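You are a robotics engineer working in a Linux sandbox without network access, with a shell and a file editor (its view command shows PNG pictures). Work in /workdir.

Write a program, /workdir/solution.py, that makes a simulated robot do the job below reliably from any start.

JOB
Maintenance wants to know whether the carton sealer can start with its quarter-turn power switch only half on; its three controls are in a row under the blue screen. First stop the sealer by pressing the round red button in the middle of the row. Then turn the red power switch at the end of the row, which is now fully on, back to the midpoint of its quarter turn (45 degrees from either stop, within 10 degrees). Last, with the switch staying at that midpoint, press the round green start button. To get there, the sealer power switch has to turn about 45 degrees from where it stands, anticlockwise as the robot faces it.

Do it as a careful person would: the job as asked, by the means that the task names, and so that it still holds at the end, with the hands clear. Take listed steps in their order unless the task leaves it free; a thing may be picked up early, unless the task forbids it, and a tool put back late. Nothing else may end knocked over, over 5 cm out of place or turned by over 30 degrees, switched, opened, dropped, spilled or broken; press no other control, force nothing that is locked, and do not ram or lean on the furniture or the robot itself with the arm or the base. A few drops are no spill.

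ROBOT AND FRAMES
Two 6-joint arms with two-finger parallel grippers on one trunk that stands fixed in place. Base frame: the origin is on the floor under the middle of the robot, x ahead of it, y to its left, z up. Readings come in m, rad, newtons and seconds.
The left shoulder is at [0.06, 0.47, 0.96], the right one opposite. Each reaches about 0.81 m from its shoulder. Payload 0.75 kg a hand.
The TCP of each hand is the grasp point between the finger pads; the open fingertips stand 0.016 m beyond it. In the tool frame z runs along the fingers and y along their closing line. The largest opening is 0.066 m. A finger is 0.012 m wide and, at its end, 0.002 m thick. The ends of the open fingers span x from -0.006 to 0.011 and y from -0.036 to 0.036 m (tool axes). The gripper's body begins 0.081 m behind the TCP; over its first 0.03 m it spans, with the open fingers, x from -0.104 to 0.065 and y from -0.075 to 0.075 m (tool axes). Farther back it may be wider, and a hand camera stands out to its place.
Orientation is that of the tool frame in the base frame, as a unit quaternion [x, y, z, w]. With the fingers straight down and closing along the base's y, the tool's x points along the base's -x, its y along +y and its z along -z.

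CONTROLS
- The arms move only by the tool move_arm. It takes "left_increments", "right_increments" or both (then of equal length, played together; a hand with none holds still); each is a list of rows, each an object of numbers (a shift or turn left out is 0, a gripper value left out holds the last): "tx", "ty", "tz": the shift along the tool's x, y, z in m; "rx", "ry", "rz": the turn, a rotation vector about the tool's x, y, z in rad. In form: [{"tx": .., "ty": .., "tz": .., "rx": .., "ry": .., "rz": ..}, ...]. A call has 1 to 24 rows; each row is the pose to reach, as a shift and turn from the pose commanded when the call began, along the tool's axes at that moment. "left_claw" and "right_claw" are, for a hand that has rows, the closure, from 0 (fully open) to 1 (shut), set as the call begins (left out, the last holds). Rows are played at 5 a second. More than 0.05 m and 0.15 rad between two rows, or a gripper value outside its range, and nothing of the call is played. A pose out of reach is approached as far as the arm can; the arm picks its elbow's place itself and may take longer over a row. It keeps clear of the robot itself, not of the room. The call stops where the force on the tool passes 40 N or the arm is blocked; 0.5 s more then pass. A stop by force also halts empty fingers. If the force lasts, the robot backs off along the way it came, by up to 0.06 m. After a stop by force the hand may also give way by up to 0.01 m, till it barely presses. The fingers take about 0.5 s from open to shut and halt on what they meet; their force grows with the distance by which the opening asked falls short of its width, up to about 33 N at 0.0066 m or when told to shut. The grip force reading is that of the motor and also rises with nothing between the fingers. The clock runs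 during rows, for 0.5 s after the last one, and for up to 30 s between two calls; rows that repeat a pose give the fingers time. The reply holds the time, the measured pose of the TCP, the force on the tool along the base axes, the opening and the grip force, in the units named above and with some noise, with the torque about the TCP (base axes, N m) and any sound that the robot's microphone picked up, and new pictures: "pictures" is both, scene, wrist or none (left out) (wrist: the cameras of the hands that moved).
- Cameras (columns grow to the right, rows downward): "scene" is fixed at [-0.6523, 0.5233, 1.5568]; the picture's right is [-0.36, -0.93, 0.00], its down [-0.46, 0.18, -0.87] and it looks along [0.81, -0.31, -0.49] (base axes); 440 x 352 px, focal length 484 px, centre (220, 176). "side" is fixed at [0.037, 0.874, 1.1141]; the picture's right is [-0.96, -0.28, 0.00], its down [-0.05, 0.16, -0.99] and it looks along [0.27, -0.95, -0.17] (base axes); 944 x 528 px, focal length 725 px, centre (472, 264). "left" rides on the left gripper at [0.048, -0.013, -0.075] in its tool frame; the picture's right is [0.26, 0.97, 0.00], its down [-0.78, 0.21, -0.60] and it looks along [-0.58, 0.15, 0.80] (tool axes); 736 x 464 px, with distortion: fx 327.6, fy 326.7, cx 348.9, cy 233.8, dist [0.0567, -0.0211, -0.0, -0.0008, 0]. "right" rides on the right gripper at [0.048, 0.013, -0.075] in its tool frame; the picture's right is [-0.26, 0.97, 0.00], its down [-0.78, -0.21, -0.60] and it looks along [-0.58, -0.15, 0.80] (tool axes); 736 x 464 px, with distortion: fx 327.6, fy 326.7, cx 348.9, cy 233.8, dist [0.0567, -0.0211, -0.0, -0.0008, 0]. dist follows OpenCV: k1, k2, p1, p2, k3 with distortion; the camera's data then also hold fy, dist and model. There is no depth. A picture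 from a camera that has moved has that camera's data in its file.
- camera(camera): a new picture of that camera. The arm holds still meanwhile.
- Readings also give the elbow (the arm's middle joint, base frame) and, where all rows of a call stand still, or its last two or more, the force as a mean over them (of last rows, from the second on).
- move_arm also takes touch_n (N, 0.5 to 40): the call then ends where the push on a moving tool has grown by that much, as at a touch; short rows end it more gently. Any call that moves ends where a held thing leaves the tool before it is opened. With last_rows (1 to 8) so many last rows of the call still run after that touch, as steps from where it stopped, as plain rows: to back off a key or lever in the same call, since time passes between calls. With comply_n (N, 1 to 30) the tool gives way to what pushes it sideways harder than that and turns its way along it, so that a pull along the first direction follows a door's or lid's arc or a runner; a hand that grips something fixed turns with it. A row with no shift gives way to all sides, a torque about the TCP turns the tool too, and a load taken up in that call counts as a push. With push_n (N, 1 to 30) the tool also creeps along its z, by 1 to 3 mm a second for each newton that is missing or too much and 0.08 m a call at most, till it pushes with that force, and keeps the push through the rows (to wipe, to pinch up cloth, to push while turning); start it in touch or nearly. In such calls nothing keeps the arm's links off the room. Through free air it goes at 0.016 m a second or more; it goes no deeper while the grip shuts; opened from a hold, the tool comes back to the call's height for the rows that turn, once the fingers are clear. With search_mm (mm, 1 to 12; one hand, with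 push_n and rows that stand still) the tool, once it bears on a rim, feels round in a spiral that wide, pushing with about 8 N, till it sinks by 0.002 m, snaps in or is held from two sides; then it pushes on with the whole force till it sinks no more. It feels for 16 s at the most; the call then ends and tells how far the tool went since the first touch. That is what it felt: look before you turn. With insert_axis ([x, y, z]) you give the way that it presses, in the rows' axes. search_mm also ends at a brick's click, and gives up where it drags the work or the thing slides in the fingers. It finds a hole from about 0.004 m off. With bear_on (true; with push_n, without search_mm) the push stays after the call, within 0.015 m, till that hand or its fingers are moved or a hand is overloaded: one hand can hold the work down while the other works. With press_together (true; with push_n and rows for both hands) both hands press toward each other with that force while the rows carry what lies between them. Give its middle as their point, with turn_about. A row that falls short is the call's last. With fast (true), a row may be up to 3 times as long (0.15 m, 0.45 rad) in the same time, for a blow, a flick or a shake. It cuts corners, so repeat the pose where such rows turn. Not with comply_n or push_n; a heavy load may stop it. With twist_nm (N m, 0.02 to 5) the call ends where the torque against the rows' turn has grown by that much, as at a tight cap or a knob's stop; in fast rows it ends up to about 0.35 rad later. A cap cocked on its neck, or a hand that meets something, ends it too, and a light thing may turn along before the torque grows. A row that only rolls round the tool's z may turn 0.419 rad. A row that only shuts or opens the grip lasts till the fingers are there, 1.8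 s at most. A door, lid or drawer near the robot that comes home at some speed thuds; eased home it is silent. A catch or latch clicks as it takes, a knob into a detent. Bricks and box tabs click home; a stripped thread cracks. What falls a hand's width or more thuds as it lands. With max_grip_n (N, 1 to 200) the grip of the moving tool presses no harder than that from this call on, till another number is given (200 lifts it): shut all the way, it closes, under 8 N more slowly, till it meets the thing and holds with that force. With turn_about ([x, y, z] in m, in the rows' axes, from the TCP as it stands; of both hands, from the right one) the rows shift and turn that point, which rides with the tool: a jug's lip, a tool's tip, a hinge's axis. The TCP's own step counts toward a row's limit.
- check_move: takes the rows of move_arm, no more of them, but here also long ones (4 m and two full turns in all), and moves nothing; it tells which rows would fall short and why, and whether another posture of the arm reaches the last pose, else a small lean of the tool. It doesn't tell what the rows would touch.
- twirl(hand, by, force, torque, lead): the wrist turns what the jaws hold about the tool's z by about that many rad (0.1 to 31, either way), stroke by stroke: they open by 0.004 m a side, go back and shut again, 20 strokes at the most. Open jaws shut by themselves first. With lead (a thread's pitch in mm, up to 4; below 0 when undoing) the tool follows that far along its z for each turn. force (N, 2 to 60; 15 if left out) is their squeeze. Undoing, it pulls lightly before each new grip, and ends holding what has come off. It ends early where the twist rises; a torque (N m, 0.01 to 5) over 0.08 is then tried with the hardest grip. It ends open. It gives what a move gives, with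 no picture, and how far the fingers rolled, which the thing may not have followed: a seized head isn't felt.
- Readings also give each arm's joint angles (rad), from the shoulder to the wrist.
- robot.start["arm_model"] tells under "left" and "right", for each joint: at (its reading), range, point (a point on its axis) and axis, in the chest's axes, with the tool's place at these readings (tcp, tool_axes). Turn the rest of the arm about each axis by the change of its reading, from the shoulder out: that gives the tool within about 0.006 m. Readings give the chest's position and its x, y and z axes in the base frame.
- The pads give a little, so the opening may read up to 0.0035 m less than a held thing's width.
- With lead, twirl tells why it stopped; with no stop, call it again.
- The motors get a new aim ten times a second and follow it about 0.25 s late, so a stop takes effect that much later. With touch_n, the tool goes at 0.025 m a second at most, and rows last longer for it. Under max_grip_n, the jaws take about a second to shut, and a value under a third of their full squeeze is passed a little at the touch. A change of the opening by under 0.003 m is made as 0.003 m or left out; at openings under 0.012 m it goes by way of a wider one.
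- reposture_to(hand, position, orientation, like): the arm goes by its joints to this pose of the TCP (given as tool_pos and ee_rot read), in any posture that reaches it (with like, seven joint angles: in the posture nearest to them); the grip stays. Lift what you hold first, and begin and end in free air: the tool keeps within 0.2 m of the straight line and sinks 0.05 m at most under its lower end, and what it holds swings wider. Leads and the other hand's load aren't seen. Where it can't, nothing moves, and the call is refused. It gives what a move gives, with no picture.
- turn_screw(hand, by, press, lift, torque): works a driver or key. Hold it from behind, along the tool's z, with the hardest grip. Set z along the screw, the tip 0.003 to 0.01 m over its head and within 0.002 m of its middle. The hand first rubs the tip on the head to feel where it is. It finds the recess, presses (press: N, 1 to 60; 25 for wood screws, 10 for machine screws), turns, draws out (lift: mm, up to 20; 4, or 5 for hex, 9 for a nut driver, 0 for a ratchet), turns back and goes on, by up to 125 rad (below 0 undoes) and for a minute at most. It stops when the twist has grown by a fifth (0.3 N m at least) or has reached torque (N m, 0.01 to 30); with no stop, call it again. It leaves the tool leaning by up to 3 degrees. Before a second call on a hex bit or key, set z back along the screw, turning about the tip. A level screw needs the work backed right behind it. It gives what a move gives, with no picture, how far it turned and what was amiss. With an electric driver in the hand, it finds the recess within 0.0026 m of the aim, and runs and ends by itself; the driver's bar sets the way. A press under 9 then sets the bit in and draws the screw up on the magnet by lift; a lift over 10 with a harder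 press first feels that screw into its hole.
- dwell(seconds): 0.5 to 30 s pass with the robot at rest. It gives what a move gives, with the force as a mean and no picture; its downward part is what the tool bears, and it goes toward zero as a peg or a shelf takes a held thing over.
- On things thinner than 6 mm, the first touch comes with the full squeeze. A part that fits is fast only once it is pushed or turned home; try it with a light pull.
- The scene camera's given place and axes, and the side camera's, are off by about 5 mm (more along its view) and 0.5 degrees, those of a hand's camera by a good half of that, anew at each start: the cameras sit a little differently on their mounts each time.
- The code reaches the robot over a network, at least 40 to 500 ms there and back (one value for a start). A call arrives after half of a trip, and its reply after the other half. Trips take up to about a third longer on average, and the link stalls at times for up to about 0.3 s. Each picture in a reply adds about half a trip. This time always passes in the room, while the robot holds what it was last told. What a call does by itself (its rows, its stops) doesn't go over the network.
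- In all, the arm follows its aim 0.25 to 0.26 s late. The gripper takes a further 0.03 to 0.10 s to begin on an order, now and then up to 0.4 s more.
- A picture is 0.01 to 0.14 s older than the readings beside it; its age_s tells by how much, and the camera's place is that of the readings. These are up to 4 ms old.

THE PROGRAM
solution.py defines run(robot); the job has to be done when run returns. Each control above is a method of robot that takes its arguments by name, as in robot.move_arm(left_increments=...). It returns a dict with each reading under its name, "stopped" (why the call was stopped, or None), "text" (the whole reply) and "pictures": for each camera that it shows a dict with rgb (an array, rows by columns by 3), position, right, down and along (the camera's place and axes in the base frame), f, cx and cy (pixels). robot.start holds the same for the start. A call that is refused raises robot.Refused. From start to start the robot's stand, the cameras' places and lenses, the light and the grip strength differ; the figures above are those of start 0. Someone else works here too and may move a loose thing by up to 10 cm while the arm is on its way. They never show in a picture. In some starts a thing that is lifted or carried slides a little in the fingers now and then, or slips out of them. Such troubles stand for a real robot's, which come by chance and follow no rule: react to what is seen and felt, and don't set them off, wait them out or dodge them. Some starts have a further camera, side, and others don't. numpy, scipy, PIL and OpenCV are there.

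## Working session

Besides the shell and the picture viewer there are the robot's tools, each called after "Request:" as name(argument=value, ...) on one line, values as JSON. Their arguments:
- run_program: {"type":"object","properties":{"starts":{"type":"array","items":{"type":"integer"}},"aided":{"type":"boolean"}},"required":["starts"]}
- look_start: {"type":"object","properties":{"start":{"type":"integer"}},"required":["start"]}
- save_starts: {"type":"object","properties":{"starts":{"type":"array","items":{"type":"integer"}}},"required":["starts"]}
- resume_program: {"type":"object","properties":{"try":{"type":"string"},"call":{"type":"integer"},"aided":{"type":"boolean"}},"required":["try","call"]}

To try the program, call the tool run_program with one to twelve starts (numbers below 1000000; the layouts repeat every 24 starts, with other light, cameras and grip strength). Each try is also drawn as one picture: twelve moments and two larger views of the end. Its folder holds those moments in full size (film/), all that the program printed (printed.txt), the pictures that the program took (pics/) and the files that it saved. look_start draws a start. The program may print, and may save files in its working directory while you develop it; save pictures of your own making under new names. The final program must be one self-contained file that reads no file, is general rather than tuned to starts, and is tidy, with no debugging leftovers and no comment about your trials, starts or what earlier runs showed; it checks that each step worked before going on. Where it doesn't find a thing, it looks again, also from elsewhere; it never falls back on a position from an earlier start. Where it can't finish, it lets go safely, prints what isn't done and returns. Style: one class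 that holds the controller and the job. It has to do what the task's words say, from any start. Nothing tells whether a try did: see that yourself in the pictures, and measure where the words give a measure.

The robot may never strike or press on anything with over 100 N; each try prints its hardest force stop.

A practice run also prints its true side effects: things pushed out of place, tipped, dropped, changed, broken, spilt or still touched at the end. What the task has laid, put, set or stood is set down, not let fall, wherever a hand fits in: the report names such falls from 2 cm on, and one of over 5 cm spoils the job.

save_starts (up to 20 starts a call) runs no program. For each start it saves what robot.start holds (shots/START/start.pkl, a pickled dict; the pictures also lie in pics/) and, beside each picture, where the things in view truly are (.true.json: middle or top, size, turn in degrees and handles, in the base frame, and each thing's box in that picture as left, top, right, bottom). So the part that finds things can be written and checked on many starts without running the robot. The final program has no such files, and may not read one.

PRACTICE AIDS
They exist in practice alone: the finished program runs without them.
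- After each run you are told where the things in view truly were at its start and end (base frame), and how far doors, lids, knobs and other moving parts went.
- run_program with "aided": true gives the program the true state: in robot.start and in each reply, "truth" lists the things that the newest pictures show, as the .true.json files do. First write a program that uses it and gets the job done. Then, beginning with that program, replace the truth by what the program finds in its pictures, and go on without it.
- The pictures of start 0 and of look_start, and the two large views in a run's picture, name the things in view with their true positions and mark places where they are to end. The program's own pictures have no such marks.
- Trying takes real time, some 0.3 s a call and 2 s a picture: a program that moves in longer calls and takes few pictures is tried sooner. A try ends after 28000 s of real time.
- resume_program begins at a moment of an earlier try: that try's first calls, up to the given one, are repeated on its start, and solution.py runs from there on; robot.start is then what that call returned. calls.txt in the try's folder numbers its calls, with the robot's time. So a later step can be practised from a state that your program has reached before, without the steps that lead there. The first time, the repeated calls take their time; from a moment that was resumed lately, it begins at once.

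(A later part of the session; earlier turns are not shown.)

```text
 move_to [-101.4   12.    66.8] lead [-0.  -2.  -0.9 -0.5 -0.1 -0.2] [ 0.  -0.1  0.4 -0.5 -0.   0.5]
  play  6 [ -1.1   1.1 -35.2] [0.4 0.1 0.5] -> tip [-100.9   13.8   65.8] p20.7 y-1.6 r0.2 F [11.3 -8.5 -6.2] gap 0.0  
  play  3 [0. 0. 0.] [0. 0. 0.] -> tip [-102.6   13.7   66.6] p20.8 y-1.5 r-0.1 F [ 6.2 -8.2 -2.7] gap 65.9  
The start button clicked.
swing left [ 80.   47.   72.6 102.6 -75.  -67.1]
   reached [0.1 0.2 1.3 0.1 0.1 0.5] t=114.8
   look  ok t=114.8 tip [103.2  11.4  64.3] p19.1 y0.8 r-0.4 off [-0.4 -5.7  4.7] skew [-4.2  0.6 -1.1] ang 44.7 0.90 1.00 1.00 0.51 1.00 
 move_to [106.8  15.9  62.1] lead [-0.1 -1.6 -1.2 -0.5 -0.3 -0.5] [ 0.2 -0.1  0.4 -0.  -0.   0.5]
  play  4 [-4.9 -2.4  0.7] [-0.3 -0.1  0.1] -> tip [108.1  14.9  62.5] p19.4 y0.9 r-0.6 F [-21.1   4.5   3.2] gap 65.9  
   look  ok t=116.8 tip [108.1  15.3  62.9] p19.5 y0.8 r-0.6 off [-0.8 -5.7  5.1] skew [-4.2  0.7 -1.2] ang 44.5 0.89 1.00 1.00 0.50 1.00 
 move_to [107.   29.4  99.8] lead [-0.2 -1.6 -0.5 -0.5 -0.2  0.1] [ 0.2 -0.5  0.4 -0.4 -0.   0.5]
  play  6 [ -6.3   5.3 -44.5] [ 1.2  0.6 -0.9] -> tip [106.8  18.  100.8] p19.9 y0.2 r-1.1 F [21.5 -7.5 -3.7] gap 65.9  
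   look  ok t=119.2 tip [106.6  18.  100.3] p19.8 y0.5 r-1.0 off [-0.4 -5.6  5. ] skew [-4.3  0.6 -0.9] ang 44.7 1.00 1.00 1.00 0.59 1.00 
The switch stands 44.6 degrees back from fully on.
Done: sealer stopped, power switch half on, START pressed.

start 31: the program ran to its end; ended at 132 s after 86 calls; force stops 0; side effects: none; picture: runs/013_start31/film.png
truly, at the start (base frame, m): sealer stop button middle [0.309, 0.315, 0.885], slid to -0.0 (shut 0.0, open 0.004); sealer power switch middle [0.305, 0.208, 0.885], turned to 90.0 degrees (shut 0.0, open 90.0); sealer start button middle [0.309, 0.418, 0.885], slid to -0.0 (shut 0.0, open 0.004)
truly, at the end (base frame, m): sealer stop button middle [0.309, 0.315, 0.885], slid to -0.0 (shut 0.0, open 0.004); sealer power switch middle [0.305, 0.208, 0.885], turned to 44.7 degrees (shut 0.0, open 90.0); sealer start button middle [0.309, 0.418, 0.885], slid to -0.0 (shut 0.0, open 0.004)
truly, parts that move: sealer stop button slides from 0 (shut) to 4 (open) mm: -0 at the start, -0 to 4 on the way, -0 at the end; sealer power switch turns from 0 (shut) to 90 (open) degrees: 90 at the start, 44.7 to 90 on the way, 44.7 at the end; sealer start button slides from 0 (shut) to 4 (open) mm: -0 at the start, -0 to 4 on the way, -0 at the end
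p19.9 y25.6 r-0.6 F [ -0.4 -12.5   7.8] gap 0.0  
  play  2 [-0.5 -0.6  1.3] [-0. -0.  0.] -> tip [-104.6   -0.1   16.2] p19.9 y25.5 r-0.5 F [-2.5 -4.5  9.3] gap 0.0  ['heard: click']
  play  2 [-0.5 -0.6  1.3] [-0. -0.  0.] -> tip [-104.7   -0.1   15.5] p19.9 y25.5 r-0.5 F [ 0.9 -9.2 12.9] gap 0.0  
  play  2 [-0.6 -0.6  1.4] [-0. -0.  0.] -> tip [-104.7   -0.3   15.3] p20.0 y25.6 r-0.5 F [ 1.6 -7.9 18.4] gap 0.0  
 move_to [-104.7   -0.3   20.3] lead [-0.1 -1.1 -0.4  0.2 -0.4 -0.4] [ 0.  -0.2  0.2  0.2 -0.1 -0.2]
  play  5 [ 2.3  8.2 -6.2] [-0.5 -0.   0.6] -> tip [-104.9   -0.2   20.4] p20.2 y25.7 r-0.6 F [  5.3 -12.1  -5.7] gap 0.0  
 move_to [-104.7   -0.3   27.3] lead [-0.1 -1.1 -0.4  0.2 -0.4 -0.4] [ 0.  -0.2  0.2  0.2 -0.1 -0.2]
  play  5 [ 2.6  3.2 -5.8] [-0.1  0.   0.2] -> tip [-105.4   -0.7   27.6] p20.1 y25.8 r-0.9 F [  5.4 -10.1  -4. ] gap 0.0  
 move_to [-104.7   -0.3   35.3] lead [-0.1 -1.1 -0.4  0.  -0.4 -0.4] [ 0.1 -0.2  0.2  0.  -0.1  0.2]
  play  5 [ 1.9  2.6 -7.1] [ 0.3 -0.  -0.5] -> tip [-103.6    0.    34.7] p19.9 y25.6 r-0.0 F [ 5.1 -5.8 -4.1] gap 0.0  
 move_to [-90.5  11.7  65. ] lead [-0.1 -1.2 -0.4  0.  -0.3 -0.4] [ 0.1 -0.2  0.4  0.  -0.1 -0.1]
  play  6 [  0.3  -4.1 -36.3] [0.2 0.5 0.1] -> tip [-91.   11.9  65. ] p20.3 y25.8 r-0.6 F [ -2.7 -11.2  -2.2] gap 0.0  
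  play  3 [0. 0. 0.] [0. 0. 0.] -> tip [-90.9  11.8  65.5] p20.3 y25.9 r-0.5 F [ 1.4 -4.1 -0.7] gap 66.0  
The start button clicked.
swing left [ 87.1   3.8 139.6 105.6 -64.9 -41.6]
   reached [ 0.2 -0.2  0.8  0.5  0.7  0.3] t=126.0
   look  ok t=126.0 tip [101.5  19.7  60.5] p30.2 y-1.4 r0.3 off [1.3 8.4 6.6] skew [-0.7  0.3 -0.5] ang 45.3 0.45 1.00 1.00 0.54 1.00 
 move_to [107.3  23.   58.9] lead [-0.2 -0.8 -0.7 -0.5 -0.7 -0.2] [ 0.4  0.2  0.4 -0.1 -0.1  0. ]
  play  4 [-2.8 -4.7 -0.1] [-0.3  0.3 -0.2] -> tip [105.5  22.7  57.5] p29.8 y-0.7 r-0.5 F [-7.2  0.6  2.6] gap 66.0  
   look  ok t=128.5 tip [106.   23.2  57.2] p30.2 y-0.4 r-0.4 off [1.7 7.8 7.2] skew [-0.8  0.8 -0.2] ang 45.6 0.13 1.00 1.00 0.53 1.00 
 move_to [107.   43.   93.5] lead [-0.1 -0.8 -0.7 -0.5 -0.1  0. ] [ 0.4 -0.1  0.4 -0.  -0.1  0. ]
  play  6 [ -0.6  -2.3 -44.9] [ 0.3 -0.1 -1. ] -> tip [107.4  38.4  94.2] p30.1 y0.1 r-0.5 F [-0.8 -9.7 -2. ] gap 66.0  
   look  ok t=131.4 tip [106.4  39.6  94.3] p30.5 y-0.4 r-0.5 off [1.7 8.9 8.5] skew [-0.8  1.2 -0.7] ang 45.4 1.00 1.00 1.00 0.53 1.00 
The switch stands 45.0 degrees back from fully on.
Done: sealer stopped, power switch half on, START pressed.

start 25: the program ran to its end; ended at 104 s after 89 calls; force stops 0; side effects: none; picture: runs/013_start25/film.png
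truly, at the start (base frame, m): sealer stop button middle [0.309, 0.315, 0.885], slid to -0.0 (shut 0.0, open 0.004); sealer power switch middle [0.305, 0.208, 0.885], turned to 90.0 degrees (shut 0.0, open 90.0); sealer start button middle [0.309, 0.418, 0.885], slid to -0.0 (shut 0.0, open 0.004)
truly, at the end (base frame, m): sealer stop button middle [0.309, 0.315, 0.885], slid to -0.0 (shut 0.0, open 0.004); sealer power switch middle [0.305, 0.208, 0.885], turned to 44.9 degrees (shut 0.0, open 90.0); sealer start button middle [0.309, 0.418, 0.885], slid to -0.0 (shut 0.0, open 0.004)
truly, parts that move: sealer stop button slides from 0 (shut) to 4 (open) mm: -0 at the start, -0 to 4 on the way, -0 at the end; sealer power switch turns from 0 (shut) to 90 (open) degrees: 90 at the start, 44.9 to 90 on the way, 44.9 at the end; sealer start button slides from 0 (shut) to 4 (open) mm: -0 at the start, -0 to 4 on the way, -0 at the end
   17.5] p21.0 y25.7 r0.9 F [-3.  -4.6  8. ] gap 0.0  
  play  2 [-0.5 -0.6  1.3] [ 0. -0.  0.] -> tip [-103.5   -0.4   16. ] p21.1 y25.6 r1.3 F [-4.8 -3.2  8.8] gap 0.0  ['heard: click']
  play  2 [-0.5 -0.6  1.3] [-0. -0.  0.] -> tip [-103.6   -0.2   15.3] p21.1 y25.6 r1.3 F [-2.9 -0.9 14.9] gap 0.0  
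  play  2 [-0.5 -0.6  1.3] [-0. -0.  0.] -> tip [-103.6   -0.4   15.1] p21.1 y25.6 r1.3 F [-0.6 -4.9 16.6] gap 0.0  
 move_to [-103.6   -0.4   20.1] lead [-0.3 -1.3 -0.5 -0.2 -0.2 -0.5] [-0.  -0.1  0.4 -0.   0.2 -0. ]
  play  5 [ 1.9  9.4 -6.4] [-0.5  0.   0.1] -> tip [-103.2   -0.5   19.8] p21.2 y25.5 r1.7 F [ 7.1 -8.1 -4.1] gap 0.0  
 move_to [-103.6   -0.4   27.1] lead [-0.3 -1.3 -0.5 -0.2 -0.2 -0.5] [-0.  -0.1  0.4 -0.   0.2 -0. ]
  play  5 [ 2.1  3.1 -5.9] [-0.   0.   0.4] -> tip [-103.6   -0.2   26.3] p21.6 y25.7 r1.1 F [  8.3 -12.6  -6.4] gap 0.0  
 move_to [-103.6   -0.4   35.1] lead [-0.3 -0.5 -0.5 -0.2 -0.7 -0.5] [ 0.6 -0.1  0.4  0.1  0.2  0.6]
  play  5 [ 3.5  4.4 -7. ] [-0.1 -0.6  0.3] -> tip [-102.5    0.8   35.5] p21.0 y25.4 r1.7 F [ 2.6  5.2 -3.9] gap 0.0  
 move_to [-89.5  12.3  64.5] lead [-0.3 -0.5 -0.5 -0.2 -0.5 -0.5] [ 0.2  0.2  0.5 -0.1  0.2  0.5]
  play  6 [ -1.5  -6.  -36.1] [ 0.3  0.6 -0.3] -> tip [-89.7  11.9  63.8] p20.8 y25.4 r0.3 F [ -5.1 -12.5  -1.6] gap 0.0  
  play  3 [0. 0. 0.] [0. 0. 0.] -> tip [-89.5  11.8  64. ] p20.8 y25.6 r0.3 F [ 0.5 -2.4 -0.1] gap 66.1  
The start button clicked.
swing left [ 87.8   3.9 139.6 105.7 -66.1 -40.7]
   reached [ 0.4 -0.   0.9  0.5  0.3  0.4] t=100.1
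   look  ok t=100.1 tip [102.5  20.4  61.9] p29.6 y-0.3 r-0.0 off [-1.6 -0.2  4.7] skew [-0.4  0.7 -0.4] ang 45.3 0.53 1.00 1.00 0.53 1.00 
 move_to [107.1  23.1  58.8] lead [-0.3 -1.  -0.8 -0.4 -0.5 -0.5] [0.3 0.2 0.5 0.3 0.2 0.5]
  play  4 [-1.6 -5.6  2.1] [0.2 0.4 0.2] -> tip [107.5  22.5  58.2] p29.4 y-0.3 r-0.2 F [-11.4   3.2   3.2] gap 66.1  
   look  ok t=101.8 tip [107.5  22.6  58. ] p29.5 y-0.3 r-0.2 off [-1.5 -0.3  4.8] skew [-0.4  0.9 -0.4] ang 45.5 0.49 1.00 1.00 0.52 1.00 
 move_to [107.   43.   93.5] lead [-0.2 -1.  -0.8 -0.4 -0.5 -0.6] [ 0.3 -0.1  0.5  0.3  0.2  0.5]
  play  6 [ -3.8   2.  -45.4] [-0.3  0.4 -1.1] -> tip [105.1  40.1  94.3] p30.0 y0.7 r-0.7 F [-2.  -9.7 -2.6] gap 66.1  
   look  ok t=104.0 tip [104.3  41.2  93.9] p30.3 y0.3 r-0.6 off [-1.   0.5  6. ] skew [-0.4  1.2 -0.8] ang 45.6 1.00 1.00 0.96 0.54 1.00 
The switch stands 45.4 degrees back from fully on.
Done: sealer stopped, power switch half on, START pressed.

start 33: the program ran to its end; ended at 99 s after 84 calls; force stops 0; side effects: none; picture: runs/013_start33/film.png
truly, at the start (base frame, m): sealer stop button middle [0.359, 0.265, 0.885], slid to -0.0 (shut 0.0, open 0.004); sealer power switch middle [0.355, 0.158, 0.885], turned to 90.0 degrees (shut 0.0, open 90.0); sealer start button middle [0.359, 0.368, 0.885], slid to -0.0 (shut 0.0, open 0.004)
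truly, at the end (base frame, m): sealer stop button middle [0.359, 0.265, 0.885], slid to -0.0 (shut 0.0, open 0.004); sealer power switch middle [0.355, 0.158, 0.885], turned to 46.0 degrees (shut 0.0, open 90.0); sealer start button middle [0.359, 0.368, 0.885], slid to -0.0 (shut 0.0, open 0.004)
truly, parts that move: sealer stop button slides from 0 (shut) to 4 (open) mm: -0 at the start, -0 to 4 on the way, -0 at the end; sealer power switch turns from 0 (shut) to 90 (open) degrees: 90 at the start, 46 to 90 on the way, 46 at the end; sealer start button slides from 0 (shut) to 4 (open) mm: -0 at the start, -0 to 4 on the way, -0 at the end
   18.7] p20.2 y10.1 r0.5 F [ -0.6 -13.    8.4] gap 0.0  ['heard: click']
  play  2 [-0.5 -0.2  1.4] [-0. -0.  0.] -> tip [-102.1   -0.9   17.5] p20.2 y10.4 r0.5 F [ -2.5 -12.    9.4] gap 0.0  
  play  2 [-0.5 -0.2  1.5] [-0. -0.  0.] -> tip [-101.9   -1.    16.8] p20.2 y10.3 r0.6 F [ -2.1 -10.7  15.6] gap 0.0  
  play  2 [-0.5 -0.2  1.5] [-0. -0.  0.] -> tip [-101.9   -1.    16.5] p20.4 y10.4 r0.7 F [-4.3 -8.3 21.6] gap 0.0  
 move_to [-101.9   -1.    21.5] lead [ 0.  -1.4 -0.8  0.1 -0.5 -0.2] [ 0.2  0.   0.3  0.3  0.2 -0.2]
  play  4 [ 4.1  6.1 -9.3] [-0.5  0.4  0.6] -> tip [-102.5   -0.2   21.1] p20.2 y10.3 r0.6 F [  4.1 -10.9  -3.8] gap 0.0  
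 move_to [-101.9   -1.    28.5] lead [ 0.  -1.4 -0.8  0.1 -0.5 -0.2] [ 0.2  0.   0.3  0.3  0.2 -0.2]
  play  5 [ 2.1  1.1 -6.6] [ 0.  0. -0.] -> tip [-103.3   -0.2   27.9] p20.3 y10.7 r0.5 F [  6.9 -14.1  -5.7] gap 0.0  
 move_to [-101.9   -1.    36.5] lead [ 0.  -1.1 -0.8  0.1 -0.6 -0.2] [0.5 0.  0.3 0.1 0.2 0.4]
  play  5 [ 3.4  0.2 -8. ] [ 0.4  0.1 -0.1] -> tip [-100.5    0.1   36. ] p20.1 y9.9 r1.3 F [ 6.1 -5.3 -5.6] gap 0.0  
 move_to [-96.   11.2  68.7] lead [ 0.  -1.1 -0.8  0.1 -0.3 -0.2] [ 0.5  0.   0.3  0.5  0.2 -0.2]
  play  6 [ -0.4  -0.  -34.5] [-0.4  0.5  0.4] -> tip [-97.8   9.8  69.3] p20.8 y10.3 r0.4 F [  9.3 -14.1  -5.7] gap 0.0  
  play  3 [0. 0. 0.] [0. 0. 0.] -> tip [-98.3   9.8  69.5] p20.8 y10.3 r0.4 F [  7.3 -13.4  -4.7] gap 66.1  
The start button clicked.
swing left [ 82.5  19.6 128.2  90.5 -70.7 -31.3]
   reached [ 0.3 -0.1  0.6  0.2 -0.1 -0.1] t=94.5
   look  ok t=94.5 tip [106.9  12.   58. ] p18.8 y0.2 r-0.0 off [-3.9  8.3 -2.7] skew [2.  2.1 2. ] ang 44.5 0.26 1.00 1.00 0.57 1.00 
 move_to [106.9  16.   62.1] lead [-0.3 -0.9 -0.8 -0.2 -0.8 -0.1] [ 0.6  0.1 -0.1  0.7  0.2 -0.1]
  play  4 [ -8.2  -0.9 -11.3] [-0.  -0.4 -0.9] -> tip [105.1  10.9  63.6] p19.1 y1.1 r-0.9 F [-0.6 -9.4 -2.4] gap 66.1  
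   look  ok t=96.3 tip [104.9  10.9  63.9] p19.2 y0.9 r-1.0 off [-4.2  8.5 -2.6] skew [2.1 2.2 1.8] ang 44.5 0.62 1.00 1.00 0.60 1.00 
 move_to [107.   29.4  99.8] lead [-0.3 -1.7 -0.8 -0.3 -0.5  0.1] [ 0.4  0.1 -0.1 -0.3  0.2  0.1]
  play  6 [ -6.3  -1.3 -39.4] [ 0.8  1.  -0.5] -> tip [108.3  29.6 100.2] p19.8 y-0.1 r-0.1 F [ 9.3 -9.  -1. ] gap 66.1  
   look  ok t=98.5 tip [109.7  28.1  99.7] p18.9 y-0.1 r-0.1 off [-3.8  7.1 -4.3] skew [2.1 1.4 1.8] ang 43.9 0.73 1.00 1.00 0.64 1.00 
The switch stands 43.8 degrees back from fully on.
Done: sealer stopped, power switch half on, START pressed.

start 11: the program ran to its end; ended at 96 s after 82 calls; force stops 0; side effects: none; picture: runs/013_start11/film.png
truly, at the start (base frame, m): sealer stop button middle [0.477, -0.031, 0.885], slid to -0.0 (shut 0.0, open 0.004); sealer power switch middle [0.398, -0.104, 0.885], turned to 90.0 degrees (shut 0.0, open 90.0); sealer start button middle [0.549, 0.041, 0.885], slid to -0.0 (shut 0.0, open 0.004)
truly, at the end (base frame, m): sealer stop button middle [0.477, -0.031, 0.885], slid to -0.0 (shut 0.0, open 0.004); sealer power switch middle [0.398, -0.104, 0.885], turned to 44.1 degrees (shut 0.0, open 90.0); sealer start button middle [0.549, 0.041, 0.885], slid to -0.0 (shut 0.0, open 0.004)
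truly, parts that move: sealer stop button slides from 0 (shut) to 4 (open) mm: -0 at the start, -0 to 4 on the way, -0 at the end; sealer power switch turns from 0 (shut) to 90 (open) degrees: 90 at the start, 44.1 to 90 on the way, 44.1 at the end; sealer start button slides from 0 (shut) to 4 (open) mm: -0 at the start, -0 to 4 on the way, -0 at the end
.2 F [ 2.8  4.5 19.9] gap 0.0  
  play  2 [-0.4  0.1  1.4] [ 0. -0. -0.] -> tip [-100.8    0.6   17.3] p19.0 y-0.7 r-0.2 F [ 2.2  5.2 21.8] gap 0.0  ['heard: click']
  play  2 [-0.4  0.1  1.4] [-0. -0. -0.] -> tip [-100.9    0.7   16.4] p19.1 y-0.8 r-0.1 F [ 2.6  5.5 23. ] gap 0.0  
  play  2 [-0.4  0.1  1.4] [-0. -0. -0.] -> tip [-101.     0.6   15.9] p19.1 y-0.9 r-0.2 F [ 3.1  6.7 30.3] gap 0.0  
 move_to [-101.     0.6   20.9] lead [-0.1 -2.4 -0.8 -0.8 -0.7  0.8] [-0.1 -0.4  0.3 -0.8  0.   0.8]
  play  4 [-13.4  -3.2 -13.6] [ 0.7 -1.4  0.4] -> tip [-100.5   -1.3   22.3] p19.4 y-1.4 r0.2 F [  0.7  -7.4 -16.9] gap 0.0  
 move_to [-101.     0.6   27.9] lead [-0.1 -2.4 -0.8 -0.8 -0.7  0.8] [-0.1 -0.4  0.3 -0.8  0.   0.8]
  play  5 [ 2.  -1.  -6.6] [ 0. -0.  0.] -> tip [-98.7  -3.1  28.8] p19.4 y-1.7 r0.2 F [  0.2  -9.  -16.7] gap 0.0  
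 move_to [-101.     0.6   35.9] lead [-0.1 -2.7 -0.8 -0.8 -0.5 -0.6] [-0.  -0.4  0.3  0.7  0.   0.8]
  play  5 [-1.1  1.7 -8.1] [-0.7 -0.3  0.1] -> tip [-101.8    0.9   35.8] p18.9 y-0.8 r-0.3 F [ -1.7  -7.8 -18. ] gap 0.0  
 move_to [-101.5   12.    69. ] lead [-0.1 -2.7 -0.8 -0.8 -0.3 -0.2] [ 0.  -0.4  0.2  0.5  0.   0.8]
  play  6 [ -0.6  -0.3 -35.2] [-0.1  0.2 -0.2] -> tip [-102.3   13.4   69.4] p19.1 y-0.4 r0.2 F [ -1.2  -7.6 -15.6] gap 0.0  
  play  3 [0. 0. 0.] [0. 0. 0.] -> tip [-102.1   14.4   69.8] p18.9 y-0.5 r0.1 F [ -0.8  -9.8 -13.1] gap 66.0  
The start button clicked.
swing left [ 68.9  34.5  99.1  42.1 -30.6 -32.8]
   reached [-0.2  0.5  0.9 -0.4  0.6  0.5] t=91.5
   look  ok t=91.5 tip [105.1  -2.6  62.1] p21.3 y0.7 r-0.1 off [17.4 15.4  2.9] skew [-0.7  2.   4.2] ang 46.0 0.32 0.48 0.96 0.59 1.00 
 move_to [106.8  15.4  62.4] lead [-0.3 -2.5 -1.  -0.8 -0.6 -0.6] [ 0.2 -0.4  0.1  0.5  0.   0.8]
  play  5 [-35.9  -1.9 -12.3] [ 0.5 -1.4 -0.7] -> tip [107.5  14.7  62.3] p21.4 y0.6 r-0.1 F [-0.8 -9.9  1.1] gap 66.0  
   look  ok t=93.4 tip [107.4  15.1  61.6] p21.2 y0.5 r0.0 off [17.9 15.   3.3] skew [-0.9  2.   4.2] ang 45.9 0.31 0.98 1.00 0.63 1.00 
 move_to [107.   29.4  99.8] lead [-0.3 -2.6 -0.8 -0.8 -0.6 -0.5] [ 0.1 -0.4  0.1  0.4 -0.   0.8]
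  play  6 [  4.8  -0.8 -42.6] [ 0.7 -1.   0.2] -> tip [107.5  31.3  98.9] p19.7 y-0.2 r0.3 F [  6.7  -6.7 -14.5] gap 66.0  
   look  ok t=95.7 tip [106.8  32.5  99. ] p20.6 y-0.2 r0.2 off [18.5 15.5  4.7] skew [-0.2  2.4  4.1] ang 46.1 0.83 1.00 1.00 0.66 1.00 
The switch stands 45.8 degrees back from fully on.
Done: sealer stopped, power switch half on, START pressed.

start 3: the program ran to its end; ended at 98 s after 85 calls; force stops 0; side effects: none; picture: runs/013_start3/film.png
truly, at the start (base frame, m): sealer stop button middle [0.359, 0.265, 0.885], slid to -0.0 (shut 0.0, open 0.004); sealer power switch middle [0.355, 0.158, 0.885], turned to 90.0 degrees (shut 0.0, open 90.0); sealer start button middle [0.359, 0.368, 0.885], slid to -0.0 (shut 0.0, open 0.004)
truly, at the end (base frame, m): sealer stop button middle [0.359, 0.265, 0.885], slid to -0.0 (shut 0.0, open 0.004); sealer power switch middle [0.355, 0.158, 0.885], turned to 45.5 degrees (shut 0.0, open 90.0); sealer start button middle [0.359, 0.368, 0.885], slid to -0.0 (shut 0.0, open 0.004)
truly, parts that move: sealer stop button slides from 0 (shut) to 4 (open) mm: -0 at the start, -0 to 4 on the way, -0 at the end; sealer power switch turns from 0 (shut) to 90 (open) degrees: 90 at the start, 45.5 to 90 on the way, 45.5 at the end; sealer start button slides from 0 (shut) to 4 (open) mm: -0 at the start, -0 to 4 on the way, -0 at the end
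19.6] p21.5 y10.0 r-0.5 F [ -2.2 -10.9   8.8] gap 0.0  
  play  2 [-0.6 -0.3  1.4] [-0. -0.  0.] -> tip [-101.7    0.3   18.7] p21.3 y9.7 r-0.1 F [-5.  -2.3  9.6] gap 0.0  
  play  2 [-0.6 -0.3  1.4] [-0. -0.  0.] -> tip [-101.8    1.1   17.4] p21.1 y9.8 r0.1 F [-5.7 -0.4 13.8] gap 0.0  ['heard: click']
  play  2 [-0.6 -0.3  1.4] [-0. -0.  0.] -> tip [-101.8    1.1   16.2] p21.2 y9.7 r0.2 F [-0.9 -1.1 19.1] gap 0.0  
 move_to [-101.8    1.1   21.2] lead [ 0.2 -1.3 -0.9  0.6 -0.5 -0.4] [ 0.5 -0.1  0.5  0.6  0.  -0.2]
  play  4 [ 4.   7.6 -9.6] [-0.2  0.2  0.4] -> tip [-102.6    0.5   22.1] p21.2 y9.8 r-0.0 F [ 6.7 -9.7 -8.2] gap 0.0  
 move_to [-101.8    1.1   28.2] lead [ 0.2 -1.3 -0.9  0.6 -0.5 -0.4] [ 0.5 -0.1  0.5  0.6  0.  -0.2]
  play  5 [ 2.4  1.9 -6.2] [ 0.  0. -0.] -> tip [-101.7    0.1   29.1] p21.2 y10.0 r-0.2 F [  6.9 -11.2  -8.8] gap 0.0  
 move_to [-101.8    1.1   36.2] lead [ 0.1 -1.8 -0.9 -0.  -0.2 -0.4] [ 0.1 -0.1  0.6 -0.   0.  -0.1]
  play  5 [ 1.5  2.1 -6.6] [ 0.3  0.1 -0.4] -> tip [-103.4    0.8   36.5] p21.3 y9.6 r0.4 F [  5.9 -12.6  -5.1] gap 0.0  
 move_to [-96.3  13.8  68.3] lead [ 0.1 -1.7 -0.9 -0.  -0.3 -0.5] [ 0.3 -0.1  0.3  0.3  0.  -0.5]
  play  6 [  0.4   1.9 -34.7] [-0.   0.3  0.1] -> tip [-96.3  14.7  68.5] p21.3 y9.7 r0.7 F [  9.8 -10.6  -6. ] gap 0.0  
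  play  3 [0. 0. 0.] [0. 0. 0.] -> tip [-97.3  14.1  69.4] p21.4 y9.9 r0.0 F [ 6.6 -9.5 -0.8] gap 65.6  
The start button clicked.
swing left [ 82.   18.3 129.6  98.  -71.8 -35.1]
   reached [ 0.3 -0.1  0.8  0.4 -0.2 -0.1] t=93.9
   look  ok t=93.9 tip [99.  18.4 69.7] p18.7 y1.3 r-0.3 off [-11.1 -19.6   6.1] skew [-1.5 -1.  -4.2] ang 44.4 1.00 1.00 1.00 0.56 1.00 
 move_to [106.7  16.   62. ] lead [-0.2 -1.3 -0.9 -0.4 -0.3 -0.5] [0.3 0.2 0.4 0.  0.2 0.1]
  play  4 [-0.3 -8.3  7.3] [-0.  -0.   0.5] -> tip [107.3  15.5  62.6] p18.8 y1.5 r-0.9 F [-12.6   5.6   3.9] gap 65.6  
   look  ok t=95.7 tip [107.5  15.   62.2] p18.3 y1.6 r-0.9 off [-10.7 -19.8   5.6] skew [-1.6 -1.4 -4.1] ang 44.3 0.37 1.00 1.00 0.57 1.00 
 move_to [107.   29.4  99.8] lead [-0.4 -1.3 -0.7 -0.7 -0.3  0.2] [ 0.3 -0.   0.4  0.   0.3  0.2]
  play  6 [ -3.8  10.5 -44.5] [ 1.3  1.7 -0.6] -> tip [105.3  26.  101.4] p20.2 y0.0 r-0.2 F [13.1 -8.4 -3.3] gap 65.6  
   look  ok t=97.9 tip [103.1  25.9 101. ] p19.7 y-0.5 r-0.0 off [-10.3 -17.6   5.4] skew [-1.8 -1.9 -4.5] ang 44.4 1.00 1.00 1.00 0.63 1.00 
The switch stands 44.3 degrees back from fully on.
Done: sealer stopped, power switch half on, START pressed.
```

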